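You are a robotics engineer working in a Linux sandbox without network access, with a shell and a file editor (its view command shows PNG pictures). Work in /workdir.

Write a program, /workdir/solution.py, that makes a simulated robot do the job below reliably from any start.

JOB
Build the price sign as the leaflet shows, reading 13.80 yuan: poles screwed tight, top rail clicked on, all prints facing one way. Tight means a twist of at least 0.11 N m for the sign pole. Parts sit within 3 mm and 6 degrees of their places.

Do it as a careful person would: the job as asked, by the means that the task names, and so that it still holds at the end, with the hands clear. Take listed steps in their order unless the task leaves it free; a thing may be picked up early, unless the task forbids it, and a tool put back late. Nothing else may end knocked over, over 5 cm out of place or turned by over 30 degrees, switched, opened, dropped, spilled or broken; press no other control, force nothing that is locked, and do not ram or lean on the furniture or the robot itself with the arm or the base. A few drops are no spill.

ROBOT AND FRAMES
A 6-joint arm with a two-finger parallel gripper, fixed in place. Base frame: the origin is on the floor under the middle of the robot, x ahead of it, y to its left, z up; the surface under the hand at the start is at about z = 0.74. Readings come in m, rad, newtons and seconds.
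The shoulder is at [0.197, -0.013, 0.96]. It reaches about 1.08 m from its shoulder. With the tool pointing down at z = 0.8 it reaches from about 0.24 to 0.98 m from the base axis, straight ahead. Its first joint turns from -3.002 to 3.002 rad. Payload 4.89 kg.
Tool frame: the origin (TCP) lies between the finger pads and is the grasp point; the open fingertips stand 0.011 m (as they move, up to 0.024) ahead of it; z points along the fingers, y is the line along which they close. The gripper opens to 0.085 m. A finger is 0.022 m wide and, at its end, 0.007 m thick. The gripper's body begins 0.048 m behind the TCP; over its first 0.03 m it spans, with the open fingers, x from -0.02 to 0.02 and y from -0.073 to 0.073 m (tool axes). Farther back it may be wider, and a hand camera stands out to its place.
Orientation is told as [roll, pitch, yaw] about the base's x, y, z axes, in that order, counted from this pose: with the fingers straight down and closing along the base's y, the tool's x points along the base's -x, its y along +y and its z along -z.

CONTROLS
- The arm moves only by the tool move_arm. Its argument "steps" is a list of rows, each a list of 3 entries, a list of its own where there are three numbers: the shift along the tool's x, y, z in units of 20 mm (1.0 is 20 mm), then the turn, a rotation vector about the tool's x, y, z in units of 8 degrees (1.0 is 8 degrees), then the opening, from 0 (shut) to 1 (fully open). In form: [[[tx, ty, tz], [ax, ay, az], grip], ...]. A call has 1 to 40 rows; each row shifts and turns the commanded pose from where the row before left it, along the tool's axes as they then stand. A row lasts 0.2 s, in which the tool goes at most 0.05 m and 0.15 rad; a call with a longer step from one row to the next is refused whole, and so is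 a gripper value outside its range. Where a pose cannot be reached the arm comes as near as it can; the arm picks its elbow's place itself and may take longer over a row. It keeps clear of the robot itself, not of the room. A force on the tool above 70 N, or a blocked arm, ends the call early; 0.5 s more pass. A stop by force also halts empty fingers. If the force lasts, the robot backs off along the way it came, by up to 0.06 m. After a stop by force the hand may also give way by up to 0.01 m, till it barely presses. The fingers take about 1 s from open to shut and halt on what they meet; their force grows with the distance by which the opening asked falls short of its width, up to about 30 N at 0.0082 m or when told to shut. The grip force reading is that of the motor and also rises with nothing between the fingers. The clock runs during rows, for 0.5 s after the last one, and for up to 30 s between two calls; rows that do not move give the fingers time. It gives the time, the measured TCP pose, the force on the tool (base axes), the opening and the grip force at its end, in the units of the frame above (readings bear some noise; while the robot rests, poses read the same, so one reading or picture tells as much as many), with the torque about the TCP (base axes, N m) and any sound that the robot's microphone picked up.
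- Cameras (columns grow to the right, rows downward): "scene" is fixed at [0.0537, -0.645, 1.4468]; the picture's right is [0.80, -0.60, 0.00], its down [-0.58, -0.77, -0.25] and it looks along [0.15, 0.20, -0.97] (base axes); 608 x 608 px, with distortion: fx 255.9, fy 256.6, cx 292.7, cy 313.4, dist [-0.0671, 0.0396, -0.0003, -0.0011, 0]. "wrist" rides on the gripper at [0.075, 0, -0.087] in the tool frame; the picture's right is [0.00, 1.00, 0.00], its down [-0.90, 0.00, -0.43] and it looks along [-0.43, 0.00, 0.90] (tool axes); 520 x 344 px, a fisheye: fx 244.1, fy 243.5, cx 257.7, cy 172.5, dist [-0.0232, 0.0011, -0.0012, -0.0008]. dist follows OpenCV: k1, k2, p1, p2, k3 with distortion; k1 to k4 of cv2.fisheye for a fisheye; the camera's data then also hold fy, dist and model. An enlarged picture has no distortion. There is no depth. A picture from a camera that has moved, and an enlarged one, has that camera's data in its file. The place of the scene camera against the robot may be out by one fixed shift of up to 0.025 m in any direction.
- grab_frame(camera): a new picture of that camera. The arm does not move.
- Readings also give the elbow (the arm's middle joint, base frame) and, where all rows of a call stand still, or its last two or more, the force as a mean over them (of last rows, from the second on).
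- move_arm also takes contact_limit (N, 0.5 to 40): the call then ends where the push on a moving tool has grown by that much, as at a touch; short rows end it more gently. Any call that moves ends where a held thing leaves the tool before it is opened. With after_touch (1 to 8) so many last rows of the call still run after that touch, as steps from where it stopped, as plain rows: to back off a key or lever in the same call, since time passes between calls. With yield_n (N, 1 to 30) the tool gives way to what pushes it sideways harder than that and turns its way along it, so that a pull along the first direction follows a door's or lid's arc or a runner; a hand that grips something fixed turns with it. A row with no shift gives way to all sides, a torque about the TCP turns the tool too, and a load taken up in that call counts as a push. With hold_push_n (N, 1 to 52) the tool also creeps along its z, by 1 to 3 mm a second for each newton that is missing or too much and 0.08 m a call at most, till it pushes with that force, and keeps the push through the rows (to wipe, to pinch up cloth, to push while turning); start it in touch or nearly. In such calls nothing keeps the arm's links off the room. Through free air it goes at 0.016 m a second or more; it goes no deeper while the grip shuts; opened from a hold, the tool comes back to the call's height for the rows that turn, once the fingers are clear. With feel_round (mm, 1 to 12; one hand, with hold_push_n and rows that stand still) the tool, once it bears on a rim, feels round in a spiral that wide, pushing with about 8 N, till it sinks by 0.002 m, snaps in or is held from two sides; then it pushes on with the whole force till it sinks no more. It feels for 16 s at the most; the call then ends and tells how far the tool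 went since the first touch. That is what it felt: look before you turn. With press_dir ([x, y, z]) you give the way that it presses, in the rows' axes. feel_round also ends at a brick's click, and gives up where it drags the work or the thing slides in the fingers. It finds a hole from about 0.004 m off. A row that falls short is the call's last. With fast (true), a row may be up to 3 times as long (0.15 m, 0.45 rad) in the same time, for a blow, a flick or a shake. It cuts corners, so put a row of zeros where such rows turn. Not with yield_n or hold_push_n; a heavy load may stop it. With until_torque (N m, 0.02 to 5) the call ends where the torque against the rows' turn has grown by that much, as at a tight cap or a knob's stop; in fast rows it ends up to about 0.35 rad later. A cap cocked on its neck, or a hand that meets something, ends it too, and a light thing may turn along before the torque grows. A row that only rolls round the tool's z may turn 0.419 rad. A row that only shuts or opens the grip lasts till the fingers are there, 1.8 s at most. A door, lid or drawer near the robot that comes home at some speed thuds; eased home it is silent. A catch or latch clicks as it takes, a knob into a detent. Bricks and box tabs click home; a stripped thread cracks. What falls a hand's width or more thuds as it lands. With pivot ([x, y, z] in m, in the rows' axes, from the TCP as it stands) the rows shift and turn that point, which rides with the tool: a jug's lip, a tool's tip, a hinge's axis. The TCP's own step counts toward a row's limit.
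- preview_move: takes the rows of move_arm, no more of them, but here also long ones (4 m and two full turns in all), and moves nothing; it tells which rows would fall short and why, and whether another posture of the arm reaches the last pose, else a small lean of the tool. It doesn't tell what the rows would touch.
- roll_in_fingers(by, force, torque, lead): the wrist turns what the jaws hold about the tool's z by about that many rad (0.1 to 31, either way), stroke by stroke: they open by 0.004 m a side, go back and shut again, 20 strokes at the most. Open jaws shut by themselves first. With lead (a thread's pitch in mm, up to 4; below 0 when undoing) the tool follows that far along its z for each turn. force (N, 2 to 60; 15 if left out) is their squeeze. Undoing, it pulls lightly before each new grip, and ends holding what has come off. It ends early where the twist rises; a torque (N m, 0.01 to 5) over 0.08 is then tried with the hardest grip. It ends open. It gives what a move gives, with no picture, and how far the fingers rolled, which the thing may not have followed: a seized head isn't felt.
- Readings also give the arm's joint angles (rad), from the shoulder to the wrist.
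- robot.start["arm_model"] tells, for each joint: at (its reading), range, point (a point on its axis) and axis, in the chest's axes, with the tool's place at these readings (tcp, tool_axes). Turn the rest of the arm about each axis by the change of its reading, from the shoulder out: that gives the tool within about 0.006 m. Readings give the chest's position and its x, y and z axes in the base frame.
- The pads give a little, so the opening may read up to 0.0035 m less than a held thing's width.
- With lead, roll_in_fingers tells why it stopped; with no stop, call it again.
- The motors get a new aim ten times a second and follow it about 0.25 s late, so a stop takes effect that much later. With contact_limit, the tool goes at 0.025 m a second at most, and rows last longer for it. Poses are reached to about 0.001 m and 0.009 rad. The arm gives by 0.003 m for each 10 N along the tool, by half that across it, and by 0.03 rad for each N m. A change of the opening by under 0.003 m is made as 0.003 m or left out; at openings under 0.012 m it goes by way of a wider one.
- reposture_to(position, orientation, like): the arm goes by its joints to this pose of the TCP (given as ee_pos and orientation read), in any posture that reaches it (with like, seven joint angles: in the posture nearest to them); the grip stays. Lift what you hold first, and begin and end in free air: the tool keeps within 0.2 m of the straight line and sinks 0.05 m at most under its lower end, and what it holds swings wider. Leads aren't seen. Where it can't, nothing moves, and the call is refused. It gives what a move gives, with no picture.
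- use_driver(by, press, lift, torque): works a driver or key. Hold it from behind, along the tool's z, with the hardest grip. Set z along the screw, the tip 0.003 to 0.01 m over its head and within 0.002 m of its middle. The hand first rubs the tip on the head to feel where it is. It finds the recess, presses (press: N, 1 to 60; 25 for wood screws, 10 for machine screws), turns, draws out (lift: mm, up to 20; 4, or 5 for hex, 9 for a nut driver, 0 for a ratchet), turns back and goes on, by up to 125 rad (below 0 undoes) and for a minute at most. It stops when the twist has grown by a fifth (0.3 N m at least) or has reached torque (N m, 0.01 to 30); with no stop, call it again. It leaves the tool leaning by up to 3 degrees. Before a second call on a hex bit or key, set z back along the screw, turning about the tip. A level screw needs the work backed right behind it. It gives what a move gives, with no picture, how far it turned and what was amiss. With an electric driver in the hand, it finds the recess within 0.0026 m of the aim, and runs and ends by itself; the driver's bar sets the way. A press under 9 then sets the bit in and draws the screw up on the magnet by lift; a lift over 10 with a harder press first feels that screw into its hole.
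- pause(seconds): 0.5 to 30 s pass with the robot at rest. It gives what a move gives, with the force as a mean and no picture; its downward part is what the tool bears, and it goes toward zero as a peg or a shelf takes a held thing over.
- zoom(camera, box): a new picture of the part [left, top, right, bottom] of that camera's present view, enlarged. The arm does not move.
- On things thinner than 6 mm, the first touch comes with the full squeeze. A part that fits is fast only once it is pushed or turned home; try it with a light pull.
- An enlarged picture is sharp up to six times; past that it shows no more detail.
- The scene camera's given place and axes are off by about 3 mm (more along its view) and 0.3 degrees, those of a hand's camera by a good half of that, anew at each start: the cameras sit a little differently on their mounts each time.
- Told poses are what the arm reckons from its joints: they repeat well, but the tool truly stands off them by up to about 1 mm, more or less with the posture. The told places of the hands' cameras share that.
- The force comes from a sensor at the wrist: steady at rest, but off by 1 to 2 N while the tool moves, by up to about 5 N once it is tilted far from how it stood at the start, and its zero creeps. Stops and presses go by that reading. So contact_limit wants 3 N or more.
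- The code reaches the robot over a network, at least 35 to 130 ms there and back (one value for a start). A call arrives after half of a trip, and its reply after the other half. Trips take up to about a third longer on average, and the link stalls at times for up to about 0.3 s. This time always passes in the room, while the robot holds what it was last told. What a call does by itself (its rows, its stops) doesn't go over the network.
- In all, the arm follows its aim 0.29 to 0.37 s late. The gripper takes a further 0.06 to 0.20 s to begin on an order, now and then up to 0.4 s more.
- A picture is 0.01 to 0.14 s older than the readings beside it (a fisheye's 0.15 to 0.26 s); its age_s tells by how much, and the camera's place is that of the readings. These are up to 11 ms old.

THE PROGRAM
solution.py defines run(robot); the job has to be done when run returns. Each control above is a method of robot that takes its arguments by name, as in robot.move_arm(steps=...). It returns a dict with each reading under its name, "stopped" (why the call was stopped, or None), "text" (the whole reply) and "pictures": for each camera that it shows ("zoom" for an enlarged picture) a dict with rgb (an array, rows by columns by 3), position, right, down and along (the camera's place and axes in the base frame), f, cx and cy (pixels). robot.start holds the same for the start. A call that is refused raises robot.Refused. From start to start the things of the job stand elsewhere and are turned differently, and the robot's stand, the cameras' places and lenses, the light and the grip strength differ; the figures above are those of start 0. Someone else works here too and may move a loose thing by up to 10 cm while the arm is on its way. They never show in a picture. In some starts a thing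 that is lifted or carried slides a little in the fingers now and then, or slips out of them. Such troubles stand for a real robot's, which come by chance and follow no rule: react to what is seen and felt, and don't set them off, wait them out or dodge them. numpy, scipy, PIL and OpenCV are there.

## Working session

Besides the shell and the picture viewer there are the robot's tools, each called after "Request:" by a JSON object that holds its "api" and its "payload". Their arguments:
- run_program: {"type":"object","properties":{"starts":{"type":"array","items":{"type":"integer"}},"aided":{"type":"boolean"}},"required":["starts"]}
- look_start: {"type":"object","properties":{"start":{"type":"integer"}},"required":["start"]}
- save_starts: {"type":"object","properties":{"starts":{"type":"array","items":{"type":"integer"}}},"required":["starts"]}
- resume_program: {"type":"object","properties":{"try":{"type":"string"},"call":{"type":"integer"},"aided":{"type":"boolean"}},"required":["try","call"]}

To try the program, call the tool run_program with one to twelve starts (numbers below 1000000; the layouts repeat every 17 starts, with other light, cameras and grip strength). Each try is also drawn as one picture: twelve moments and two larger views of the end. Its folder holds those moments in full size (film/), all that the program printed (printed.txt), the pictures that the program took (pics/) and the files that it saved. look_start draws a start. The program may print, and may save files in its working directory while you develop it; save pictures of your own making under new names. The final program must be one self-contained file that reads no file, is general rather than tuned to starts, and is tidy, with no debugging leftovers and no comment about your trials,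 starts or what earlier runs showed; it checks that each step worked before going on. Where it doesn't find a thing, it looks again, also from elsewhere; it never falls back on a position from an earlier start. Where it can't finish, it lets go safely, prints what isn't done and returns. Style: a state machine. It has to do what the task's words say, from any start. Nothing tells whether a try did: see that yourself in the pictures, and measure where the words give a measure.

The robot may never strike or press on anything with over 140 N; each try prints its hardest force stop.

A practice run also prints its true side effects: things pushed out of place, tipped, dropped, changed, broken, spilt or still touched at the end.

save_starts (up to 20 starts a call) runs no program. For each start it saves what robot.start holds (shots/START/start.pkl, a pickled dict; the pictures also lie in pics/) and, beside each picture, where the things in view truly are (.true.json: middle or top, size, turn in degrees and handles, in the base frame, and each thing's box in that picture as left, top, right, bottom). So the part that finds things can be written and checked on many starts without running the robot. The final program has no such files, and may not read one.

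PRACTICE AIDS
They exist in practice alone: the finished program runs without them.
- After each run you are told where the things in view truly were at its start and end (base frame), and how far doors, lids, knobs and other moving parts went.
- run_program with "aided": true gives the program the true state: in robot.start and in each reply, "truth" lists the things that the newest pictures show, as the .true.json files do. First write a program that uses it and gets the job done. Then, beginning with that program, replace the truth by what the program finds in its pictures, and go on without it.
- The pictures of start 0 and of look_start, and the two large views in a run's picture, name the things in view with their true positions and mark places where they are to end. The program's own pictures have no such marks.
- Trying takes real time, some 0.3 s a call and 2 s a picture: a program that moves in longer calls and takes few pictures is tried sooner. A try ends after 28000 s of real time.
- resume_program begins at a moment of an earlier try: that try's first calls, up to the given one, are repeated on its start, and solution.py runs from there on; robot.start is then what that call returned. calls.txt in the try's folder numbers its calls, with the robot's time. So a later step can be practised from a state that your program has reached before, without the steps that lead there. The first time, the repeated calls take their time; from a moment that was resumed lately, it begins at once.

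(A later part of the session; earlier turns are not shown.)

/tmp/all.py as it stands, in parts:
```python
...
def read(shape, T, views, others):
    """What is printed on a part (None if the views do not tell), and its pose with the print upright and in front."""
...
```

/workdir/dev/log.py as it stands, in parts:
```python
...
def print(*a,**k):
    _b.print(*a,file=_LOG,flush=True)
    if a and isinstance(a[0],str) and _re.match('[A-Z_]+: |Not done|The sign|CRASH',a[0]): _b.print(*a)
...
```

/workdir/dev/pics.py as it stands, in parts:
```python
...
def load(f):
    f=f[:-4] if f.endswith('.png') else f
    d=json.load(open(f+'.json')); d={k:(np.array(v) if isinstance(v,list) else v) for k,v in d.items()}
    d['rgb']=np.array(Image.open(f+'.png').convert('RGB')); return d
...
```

View /workdir/pics/m.png

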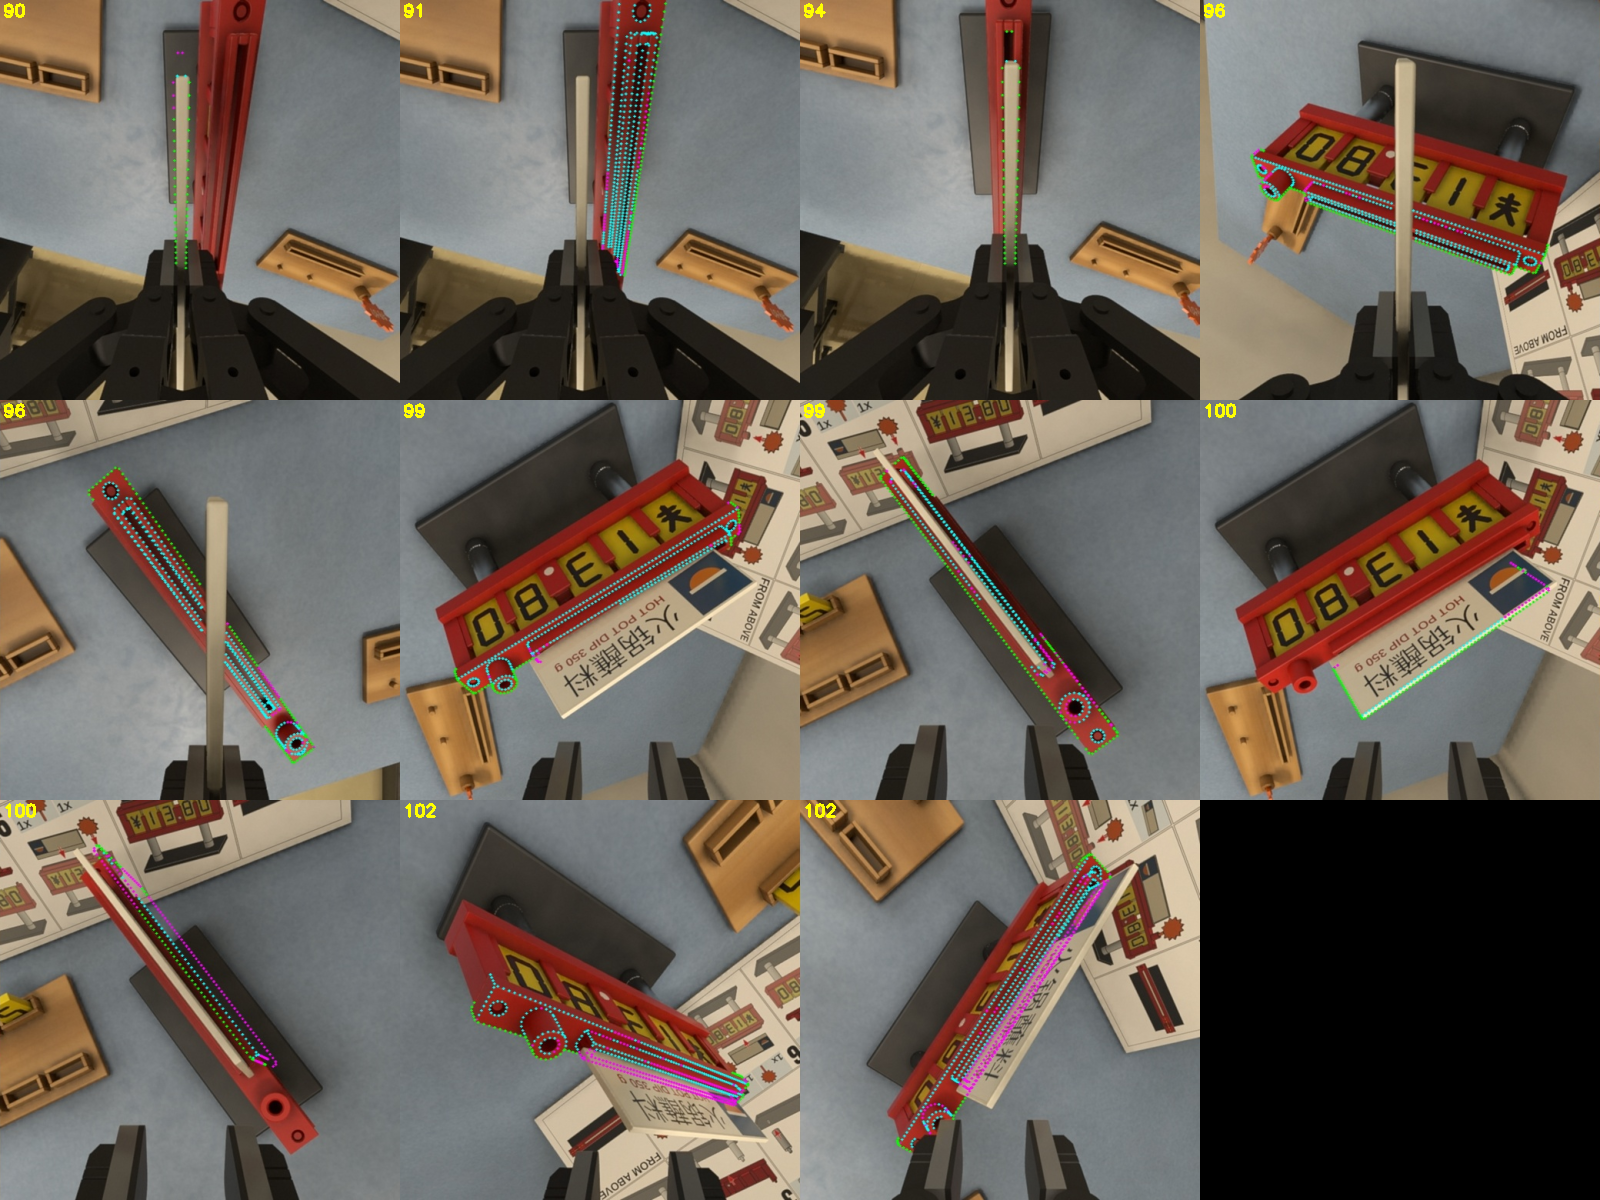

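```bash
cd /workdir; for s in 24 27; do dev/lg 032_start$s 220 | head -24; done; dev/tr 032_start29 14 12 200 | head -60; grep -h "inspect" runs/03[12]_*/log.txt | awk '{gsub(/[\[\]]/," "); if ($8*$8+$10*$10>2.5 || $12*$12>2 || $5=="BAD") print $4,$5,$6,$8,$9,$10,$11,$12,$13}' | sort | head -70; cat dev/truth.py
```

```text
== survey call 0 t 0
 discover leaflet(469,835) tile holder(181,488) card holder(782,511) frame(769,618) top rail(866,380) base(509,582) pole(835,662) pole(407,342)
 cal 1.00 [-2.9 0.9 -0.5 0.2 1.4 0.7]
 fit 1 calibrate TILE_HOLDER OK 0.71 310 [-1.4 1.6 -0.6] [-0.1 0. 0.4]
 fit 2 calibrate CARD_HOLDER OK 0.80 601 [-1.4 1.6 -2.8] [-0. 0.4 0.2]
 fit 3 calibrate FRAME OK 0.99 759 [-1. 1.7 1.7] [-0. -0. -0.]
 fit 4 calibrate RAIL OK 0.96 477 [ 0.7 -0.5 2.3] [-1.1 -0. 0.4]
 fit 5 calibrate BASE OK 0.86 380 [ 0.6 -2.5 -0.3] [ 0.1 -0.2 0.1]
 fit 6 calibrate POLE OK 0.84 270 [-2.4 0.3 -1. ] [0.8 0.7 1.5]
 fit 7 calibrate POLE OK 0.77 168 [-1.3 -0.5 2. ] [ 0.3 -0.1 5.7]
 fit 8 settle BASE OK 0.99 284 [-0. 0.4 0.6] [ 0.3 0.2 -0. ]
== find call 58 t 87
 fit 9 settle POLE OK 0.95 199 [1.3 2.7 1.9] [-1.2 -0.6 -4.2]
== plan call 66 t 96
 plan pole rough=False w=22 open=[40, 40] goal=True carrier=base z=[-0.8 0. -0.6] p=[15.6 0. 57.6]
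== take call 66 t 96
 fit 10 approach POLE OK 0.85 94 [-0. 0.1 0.1] [-0.4 -0.1 0. ]
 [73] mv{7, cl7} [0.4114, 0.3623, 0.7658]; F[2.5, 0.9, 2.5]; gap 0.0392
== place call 75 t 112
 fit 11 inspect POLE OK 0.90 64 [ 1.4 0.3 -0.1] [ 0.1 -0.9 -0. ]
 fit 12 line_up BASE OK 0.96 82 [0.1 1.3 0.2] [-0.2 0.1 -0.1]
 height 17.3 off [-0.8 -0.4]
 [83] mv{13, cl4} [0.564, 0.5934, 0.815]; F[-3.4, 0.7, -0.5]; gap 0.0219; TOUCH 7
 height 6.0 off [-0.5 -0. ]
== survey call 0 t 0
 discover leaflet(419,924) tile holder(73,604) card holder(712,526) frame(690,712) top rail(691,644) base(363,656) pole(795,449) pole(766,596)
 cal 0.98 [ 2. 0.1 -2.3 -0.3 3. -4.1]
 fit 1 calibrate TILE_HOLDER OK 0.73 446 [ 2.7 -2.3 -0. ] [0.1 0.1 0.1]
 fit 2 calibrate CARD_HOLDER OK 0.75 339 [ 0.3 -2.5 -2.4] [-0. 0. 0.1]
 fit 3 calibrate FRAME OK 0.84 635 [-1.6 -2.3 1.1] [0.4 0.7 0. ]
 fit 4 calibrate RAIL OK 0.87 477 [ 1.3 -2.5 -0.8] [ 2.2 -0.1 -0. ]
 fit 5 calibrate BASE OK 0.97 362 [ 3.5 -0.4 3.1] [0.1 0. 0.1]
 fit 6 calibrate POLE OK 0.89 185 [-0.9 4.4 -2.5] [0.6 0.2 0. ]
 fit 7 calibrate POLE OK 0.83 180 [ 2.2 3.4 -2.5] [ 1.6 -0.4 -0.1]
 fit 8 settle BASE OK 1.00 299 [ 0.2 0.1 -0.7] [-0.2 0.1 0.1]
== find call 57 t 90
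 fit 9 settle POLE OK 0.95 193 [ 0.9 -3.1 0.1] [-3.7 -0.6 -2.7]
== plan call 65 t 102
PLAN: no grip was found that brings the pole to its place
== recover call 65 t 102
 fit 10 settle BASE OK 1.00 307 [ 0.2 -0.2 -0.2] [0.4 0.1 0.1]
== find call 73 t 141
 fit 11 settle POLE OK 0.95 194 [-0.1 0.1 0.1] [-0.2 0. -4.6]
== plan call 81 t 154
PLAN: no grip was found that brings the pole to its place
== recover call 81 t 154
 fit 12 settle BASE OK 1.00 306 [0.2 0.1 0.2] [ 0.3 0. -0. ]
== find call 89 t 192
 fit 75 settle RAIL OK 0.96 245 [-0.1 0.5 0.1] [ 0. -0.1 0.2]
 error top rail 0.5 0.1 0.2°
Done: click on the top rail.
== find call 441 t 903
 fit 76 settle CARD_HOLDER OK 0.98 395 [-0.5 -0.4 2.2] [-0. -0.1 0.1]
 fit 77 settle CARD OK 0.99 166 [-0.1 -0. 0.5] [ 0.2 -0. -0. ]
 read name 
== plan call 449 t 914
 plan name card rough=False w=4 open=[22, 22] goal=True carrier=top rail z=[ 0. 0. -1.] p=[ 0. 0. 60.4]
== take call 449 t 914
 fit 78 approach CARD OK 1.00 112 [ 0.5 -0.2 0. ] [ 0.1 -0. -0.1]
 [456] mv{7, cl7} [0.6646, 0.5209, 0.8121]; F[-0.4, -1.0, 0.5]; gap 0.0216
== place call 458 t 927
 [460] mv{19} [0.6053, 0.5303, 0.9069]; F[-0.7, -1.4, 0.1]; gap 0.0; stopped in row 4: the held thing left the tool;cp is now the measured one
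PLACE: the part slipped out of the fingers
== recover call 460 t 929
 guesses name card [658 573 743] [659 568 761]
 fit 79 settle CARD OK 0.99 341 [ 1.2 0.1 -1.3] [ 3.7 -1.3 0.1]
 read name FLIPPED
 fit 80 settle FRAME OK 0.99 317 [0.2 0. 0.4] [ 0.7 -0.1 0. ]
 fit 81 settle RAIL OK 0.98 326 [ 0.1 0.9 -0. ] [-0.3 0.1 -0.1]
== find call 488 t 970
 fit 82 settle CARD OK 0.85 306 [0.1 0.3 0.1] [-0.3 0. -0. ]
 read name 
== plan call 496 t 981
PLAN: no grip was found that brings the name card to its place
== recover call 496 t 981
 fit 83 settle FRAME OK 0.97 245 [ 0.3 -0.4 0.4] [-1. -0.1 -0. ]
 fit 84 settle RAIL OK 0.96 195 [-0.1 -1.5 -0.2] [0.1 0. 0.1]
== find call 504 t 996
 fit 85 settle CARD OK 0.78 279 [ 0.4 0.6 -0.1] [ 0.4 -0.1 0.2]
 read name 
== plan call 512 t 1008
PLAN: no grip was found that brings the name card to its place
== recover call 512 t 1008
 fit 86 settle FRAME OK 0.97 261 [-0.4 0.2 -0.8] [-0.1 0.1 -0. ]
 fit 87 settle RAIL OK 0.97 232 [ 0. -0.1 -0.3] [ 0.1 -0.2 0. ]
== find call 520 t 1022
 fit 88 settle CARD OK 0.85 295 [-0.3 0.6 0.3] [0.3 0.1 0.1]
 read name 
== plan call 528 t 1032
PLAN: no grip was found that brings the name card to its place
== recover call 528 t 1032
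 fit 89 settle FRAME OK 0.99 303 [ 0.2 0.1 -0.6] [ 0.9 -0.1 0.1]
 fit 90 settle RAIL OK 0.97 290 [0.3 1.3 0.3] [-0.1 -0. -0.1]
== find call 536 t 1047
 fit 91 settle CARD OK 0.84 305 [ 0.3 0.3 -0.4] [-0.2 0. -0. ]
 read name 
== plan call 544 t 1058
PLAN: no grip was found that brings the name card to its place
== recover call 544 t 1058
 fit 92 settle FRAME OK 0.97 244 [-0.1 -0.3 0.9] [-0.7 0. -0. ]
 fit 93 settle RAIL OK 0.97 196 [-0.3 -1.1 0.3] [-0. 0.2 0.1]
== find call 552 t 1073
 fit 94 settle CARD OK 0.79 285 [0.2 0.5 0.1] [ 0.5 -0.1 0.2]
 read name 
== plan call 560 t 1084
PLAN: no grip was found that brings the name card to its place
== recover call 560 t 1084
 fit 95 settle FRAME OK 0.93 250 [-0.2 0.2 -0.9] [-0.1 0.1 -0. ]
CARD OK 1.00 -6.2 -0.2 0.5 0.1 3.3 0.3
FRAME OK 0.74 0.1 0.2 14.7 0.2 0.2 0.
FRAME OK 0.92 -0.6 -1.2 -6. -0. 0.5 -0.3
FRAME OK 0.94 0.8 0.7 1.4 0.7 -0.7 0.
FRAME OK 0.98 1.6 -1.9 -4.3 -0.3 -1.2 0.7
POLE BAD 0.30 -2.6 0. -2. -0. -6.8 -0.
POLE BAD 0.36 1.3 -0.2 -2.1 -0.1 -2.6 0.
POLE OK 0.81 -1.2 -0. -1.2 -0.2 -0.4 -0.
POLE OK 0.83 6.9 0.4 -1.2 0.4 -8.8 -0.
POLE OK 0.84 2.2 0.1 -3.3 0. -4.1 -0.
POLE OK 0.86 -7.5 -0.1 0.8 -0.1 7.2 -0.
POLE OK 0.86 0.7 0.1 -0.4 0.1 -3.2 -0.
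POLE OK 0.89 2.1 -0.1 -0.4 0.2 8.7 0.1
POLE OK 0.92 1.7 -0.2 -0.3 -0.1 -1.3 0.
POLE OK 0.94 1.7 0.3 -0.7 0.3 -1.5 0.
POLE OK 0.96 -5.4 -0.5 2.1 -0.3 3.3 0.1
POLE OK 0.99 2.3 0.3 -0.6 0.3 -1.8 -0.
RAIL BAD 0.35 0.3 -0.2 0.2 -1.8 0.2 1.3
RAIL OK 0.77 0.2 5.5 4.4 8.7 -0. -0.1
RAIL OK 0.82 -0.1 -4.2 1.7 -3.4 0.8 2.6
RAIL OK 0.86 0. -1.5 7. -6.8 0.1 0.1
RAIL OK 0.86 0.5 -0.1 1.7 -6.5 -0.3 0.1
RAIL OK 0.89 0.2 -5.2 -11.5 -2.8 -0.6 0.2
RAIL OK 0.95 1.6 -1. 0.1 0.1 -0.1 1.3
RAIL OK 0.97 -0.1 0. -3.2 0.1 1.2 0.
RAIL OK 1.00 1.9 -0. -0.4 0.3 -0.2 -0.
STAR OK 0.90 4.4 -0. 3.2 -0. 0.1 0.
STAR OK 0.94 -0.9 -0.1 3.6 -0. 0. 0.1
STAR OK 1.00 -5. -0.2 0.6 -0.1 3.3 0.1
TILE BAD 0.19 0.4 0.4 0.3 -0. -0.3 0.1
TILE BAD 0.25 5.1 0.4 4.2 0. -7.4 0.2
TILE BAD 0.72 6.4 0.3 2.5 0. -2.3 0.1
TILE BAD 0.88 -16.4 -0.1 0. -0. 13.4 -0.
TILE OK 0.94 -1.6 0.4 0.3 0.4 1.9 -0.
TILE OK 0.96 -1.4 0.3 0.6 -0.1 1.5 -0.1
TILE OK 0.97 1.7 0.1 -0.3 0.1 -1.5 0.
TILE OK 0.98 2.2 1. 0.4 0.8 -1.9 0.1
TILE OK 1.00 -0. 0. -3.1 0.1 -1.2 0.
TILE OK 1.00 -0.6 -0.1 -2.8 -0.1 -1.6 0.
TILE OK 1.00 -0.7 0.3 1.8 -0.1 -0.1 -0.1
TILE OK 1.00 -1.4 0.4 0.8 0.4 1.4 0.
TILE OK 1.00 -1.7 -0. 0.2 -0. 1.2 -0.
TILE OK 1.00 -2.3 0.5 0.6 0.1 2.4 -0.2
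TILE OK 1.00 0.2 1.2 -2.6 1.3 -1. 0.
TILE OK 1.00 0.6 0.8 1.6 0.7 -1.1 -0.1
TILE OK 1.00 1.1 0.5 1.4 0.3 -0.7 -0.1
TILE OK 1.00 1.3 0.4 1.2 0.4 -0.5 -0.

SHAPES={'sign base':BASE,'price frame':FRAME,'name card':CARD,'orange starburst':STAR,'sign pole':POLE,'top rail':RAIL,'tile holder':TILE_HOLDER,'card holder':CARD_HOLDER,'leaflet':LEAFLET}
def truth_thing(t):
    sh=SHAPES.get(t['name'],TILE); y=t['yaw']*DEG
    if sh is POLE and t['tilt']>45:
        z=level(y)*math.sin(t['tilt']*DEG)+EZ*math.cos(t['tilt']*DEG)
        return Thing(sh,pose(axes(z,level(y+math.pi/2)),np.array(t['centre'])-z*0.042))
    return Thing(sh,flat(t['centre'][0],t['centre'][1],t['foot_top_z'][0],y))
def show_truth(robot,*names):
    r=robot.grab_frame(camera='scene')
    for t in r['truth']:
        if any(n in t['name'] for n in names): print('   TRUE',{k:v for k,v in t.items() if k!='box'})
    return r['truth']
def pack(v):
    return dict(rgb=v.rgb,right=v.told[:3,0],down=v.told[:3,1],along=v.told[:3,2],position=v.told[:3,3],f=v.focal[0],fy=v.focal[1],cx=v.centre[0],cy=v.centre[1],model="fisheye" if v.fisheye is not None else None,dist=v.fisheye,tool=v.tool,gap=v.gap)
def unpack(d,cam):
    v=View(d,cam); v.tool,v.gap=d['tool'],d['gap']; v.hand=[Thing(hand_shape(round(v.gap/MM)),v.tool)]; return v
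```

```bash
cd /workdir; python3 - <<'E'
import cv2,numpy as np,glob
ims=[]
for r,ids in (('032_start24',(None,)),('032_start27',(None,)),('032_start29',(None,))):
    fs=sorted(glob.glob(f'runs/{r}*/f[0-9]*.jpg')); print(r,len(fs))
    ims.append(cv2.resize(cv2.imread(fs[-1] if r!='032_start24' and r!='032_start27' else fs[-2]),(900,450)))
    ims.append(cv2.resize(cv2.imread(fs[-2] if r!='032_start24' and r!='032_start27' else fs[-1]),(900,450)))
cv2.imwrite('pics/m.png',np.vstack([np.hstack(ims[i:i+2]) for i in (0,2,4)]))
E
```

```text
032_start24 32
032_start27 25
032_start29 103
```

View /workdir/pics/m.png

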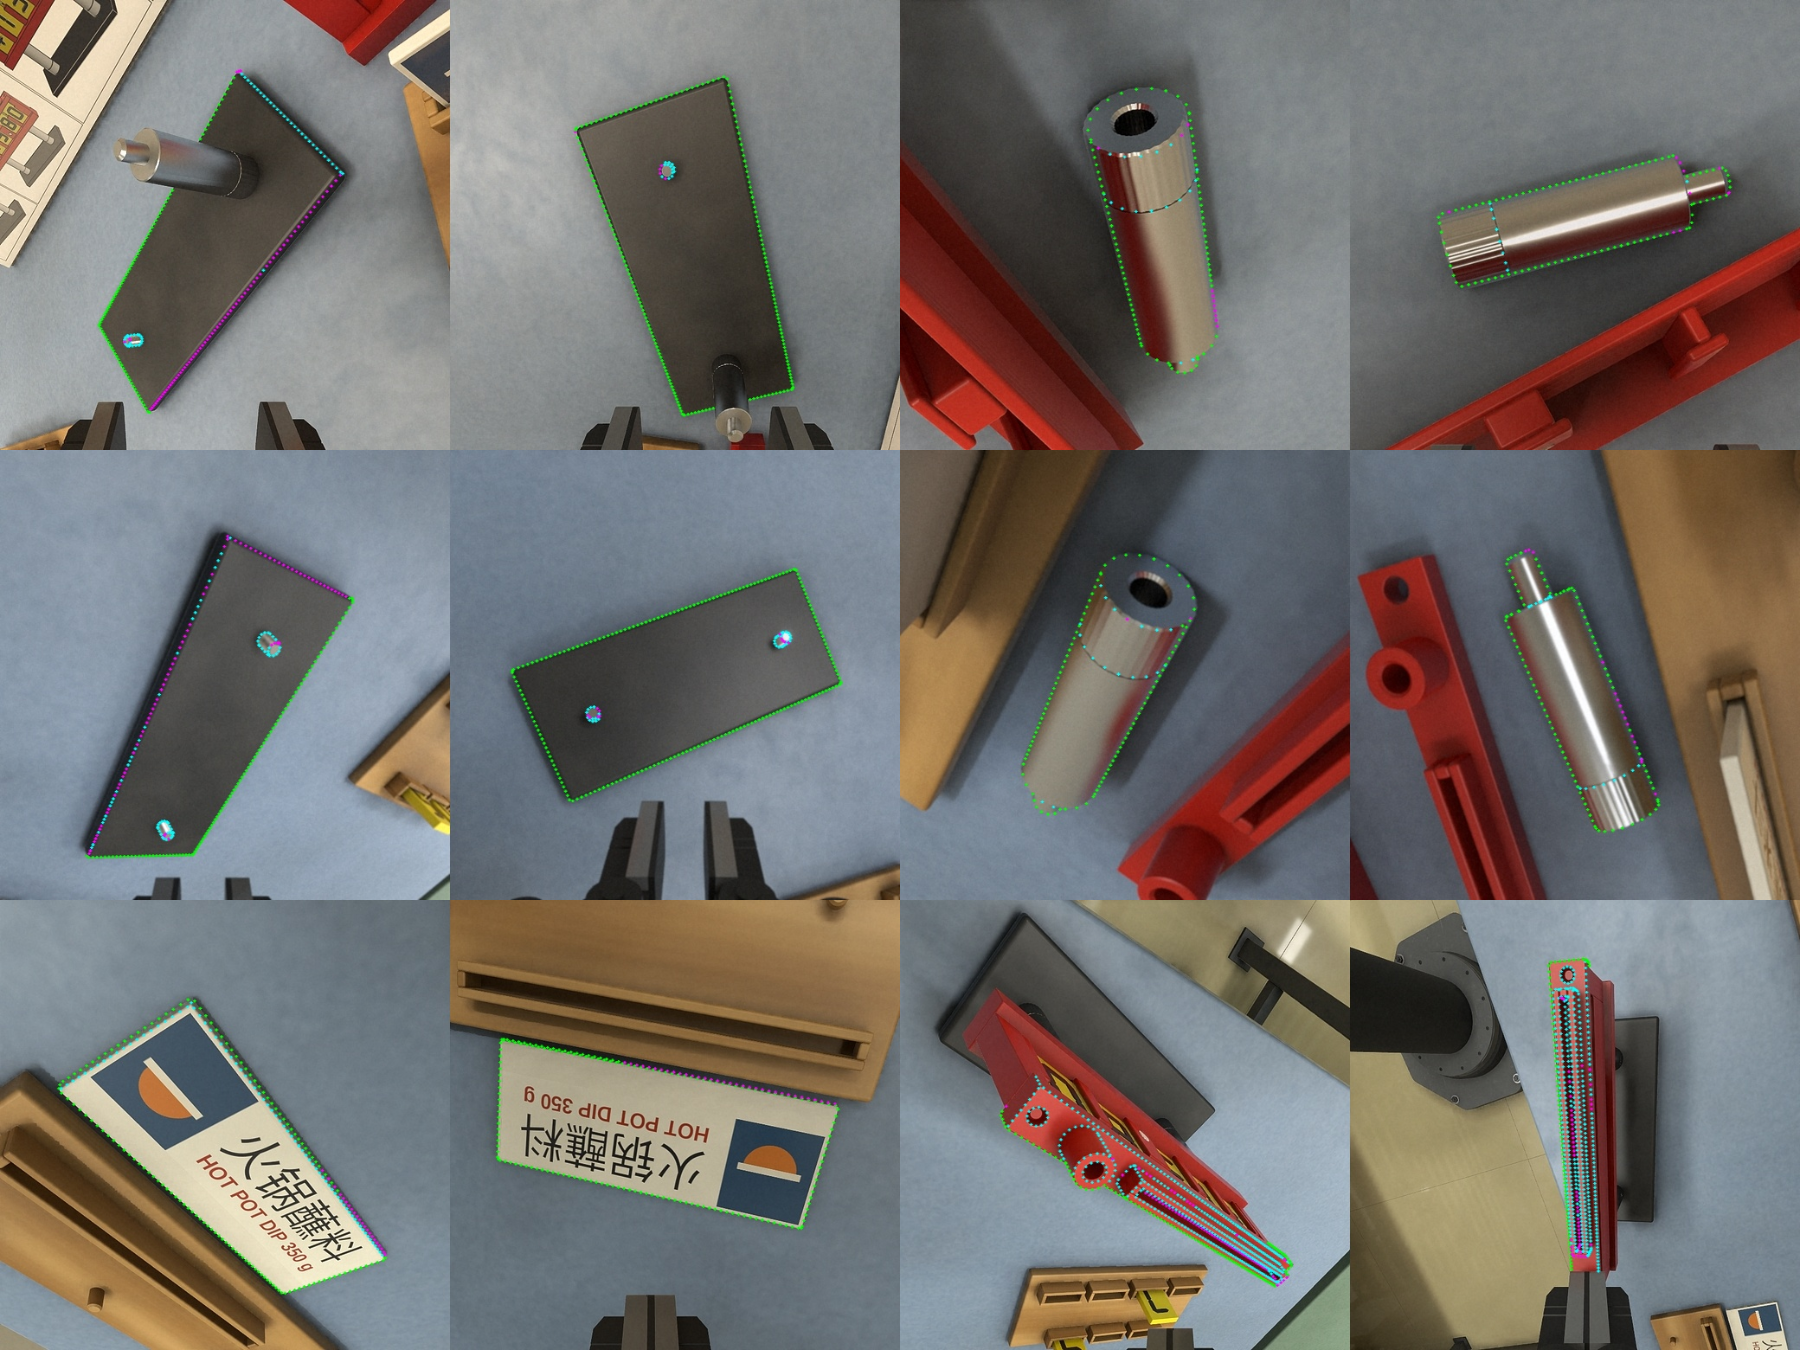

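```bash
cd /workdir; for r in runs/03[12]_*; do n=$(basename $r | cut -c1-11); dev/lg $(basename $r) 230 | grep -E "left the tool|^ plan |slipped" | grep -B1 "left the tool" | grep -v "^--" | sed -E "s/rough.*//; s/; stopped in row/ row/; s/: the held.*//" | paste - - | sed "s/^/$n/"; done; dev/tr 032_start26 22 3 150 | grep -B22 -A3 "no tile"; dev/tr 032_start30 10 12 150 | grep -B10 -A12 "rail does not sit"; python3 -c "
import json;print(json.load(open('shots/18/pics/000_scene.true.json')) if 0 else open(__import__('glob').glob('shots/18/pics/*scene*.true.json')[0]).read()[:900])"
```

```text
032_start21 plan frame 	 [228] mv{6} [0.0603, 0.7309, 0.8393]; F[0.1, -0.9, 0.6]; gap 0.0 row 6
032_start21 plan tile 	 [468] mv{17} [0.4266, 0.4456, 0.9391]; F[0.5, -0.6, 0.8]; gap 0.0; heard: thud row 9
032_start28 plan top rail 	 [621] mv{25} [-0.0222, 0.5542, 0.8491]; F[1.8, 0.1, 1.1]; gap 0.0 row 5
032_start29 plan name card 	 [460] mv{19} [0.6053, 0.5303, 0.9069]; F[-0.7, -1.4, 0.1]; gap 0.0 row 4
 height 13.1 off [-1. 0.3]
 [211] mv{5, push8} [0.5979, 0.1387, 0.877]; F[-2.9, 1.9, -0.3]; gap 0.004
 height 1.3 off [-0.7 -0. ]
 [213] mv{4, cl4} [0.5977, 0.1393, 0.876]; F[-0.3, 0.7, 0.2]; gap 0.004; TOUCH 3
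 height 0.9 off [-0.6 -0.1]
== check call 215 t 600
 fit 31 settle STAND OK 0.85 61 [ 0. -1. -0.5] [ 0. -0.1 0. ]
 fit 32 settle FRAME OK 0.94 454 [-0.1 0.9 0.7] [0.5 0. 0.1]
 error frame 0.6 0.7 0.5°
Done: set the frame on the poles.
== find call 223 t 610
 guesses tile holder [716 454 754] [716 454 754]
 fit 33 settle TILE_HOLDER OK 0.66 233 [0.6 0. 0.7] [-0.1 0.1 -0. ]
 fit 34 settle TILE OK 0.92 102 [0.1 0.3 0.4] [-0.2 0. 0.1]
 read None 
 read 3 
 read 7 
 read 0 
 read None 
 read 8 
 read 1 
 read 5 
FIND: no tile reads Y
== recover call 231 t 620
 fit 35 settle STAND OK 0.98 237 [-0.2 0.7 0.3] [-0.1 -0.1 0. ]
 fit 36 settle FRAME OK 0.97 642 [ 0.4 -1.4 0.5] [ 0.2 0.2 -0.1]
 height 13.4 off [0.3 0.6]
 [405] mv{10, cl4} [0.3788, 0.6549, 0.9353]; F[-0.3, 0.3, 1.3]; gap 0.0129; TOUCH 10
 height 1.0 off [0.1 1.1]
== click call 405 t 886
 [406] mv{5, push20} [0.3793, 0.6552, 0.9345]; F[-1.6, -2.4, 20.1]; gap 0.0129
 [408] mv{5, push35} [0.3789, 0.6547, 0.9337]; F[-3.2, -4.3, 33.1]; gap 0.0129; heard: snap
== check call 411 t 896
 fit 70 settle FRAME OK 0.90 303 [-1.3 -0.7 4.9] [ 0. -0.1 0. ]
 fit 71 settle RAIL OK 0.95 273 [ 1.1 0.3 -3.4] [-0.2 0.3 -0.1]
 error top rail 1.2 3.4 0.4°
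CHECK: the top rail does not sit in its place
== recover call 419 t 906
 fit 72 settle STAND OK 0.95 175 [ 0.5 0.2 -1.3] [-0.1 -0. -0.1]
 fit 73 settle FRAME OK 0.93 240 [ 1.3 0.5 -3.4] [-0.8 0.1 0.1]
== find call 427 t 917
 fit 74 settle FRAME OK 0.99 263 [-0.3 -0.4 0.1] [0.1 0.3 0.1]
 fit 75 settle RAIL OK 0.93 282 [-1.6 -0.8 2.9] [ 1.6 -0.6 -0.1]
 error top rail 1.1 0.4 1.4°
Done: click on the top rail.
== find call 435 t 928
 fit 76 settle CARD_HOLDER OK 0.87 334 [-0.1 0.1 1.7] [-0.2 -0.1 -0. ]
 fit 77 settle CARD OK 0.95 148 [-0. 0. 0.6] [ 0.5 -0.1 -0. ]
 read name 
{"time_s": 0.0, "things": [{"name": "sign base", "centre": [0.421, 0.765, 0.752], "size": [0.21, 0.09, 0.024], "yaw": 157.0, "tilt": 0, "foot_top_z": [0.74, 0.764], "box": [319, 253, 408, 347]}, {"name": "price frame", "centre": [0.791, 0.723, 0.782], "size": [0.244, 0.028, 0.084], "yaw": -12.0, "tilt": 0, "foot_top_z": [0.74, 0.824], "box": [456, 356, 633, 471]}, {"name": "yuan tile", "centre": [0.233, 0.65, 0.781], "size": [0.036, 0.009, 0.058], "yaw": 23.0, "tilt": 0, "foot_top_z": [0.752, 0.81], "box": [251, 284, 272, 298]}, {"name": "number one tile", "centre": [0.127, 0.692, 0.781], "size": [0.036, 0.009, 0.058], "yaw": 23.0, "tilt": 0, "foot_top_z": [0.752, 0.81], "box": [222, 244, 243, 260]}, {"name": "number three tile", "centre": [0.084, 0.587, 0.781], "size": [0.036, 0.009, 0.058], "yaw": 23.0, "tilt": 0, "foot_top_z": [0.752, 0.81], "box": [174, 273, 200, 288]}, {"name": "num
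```

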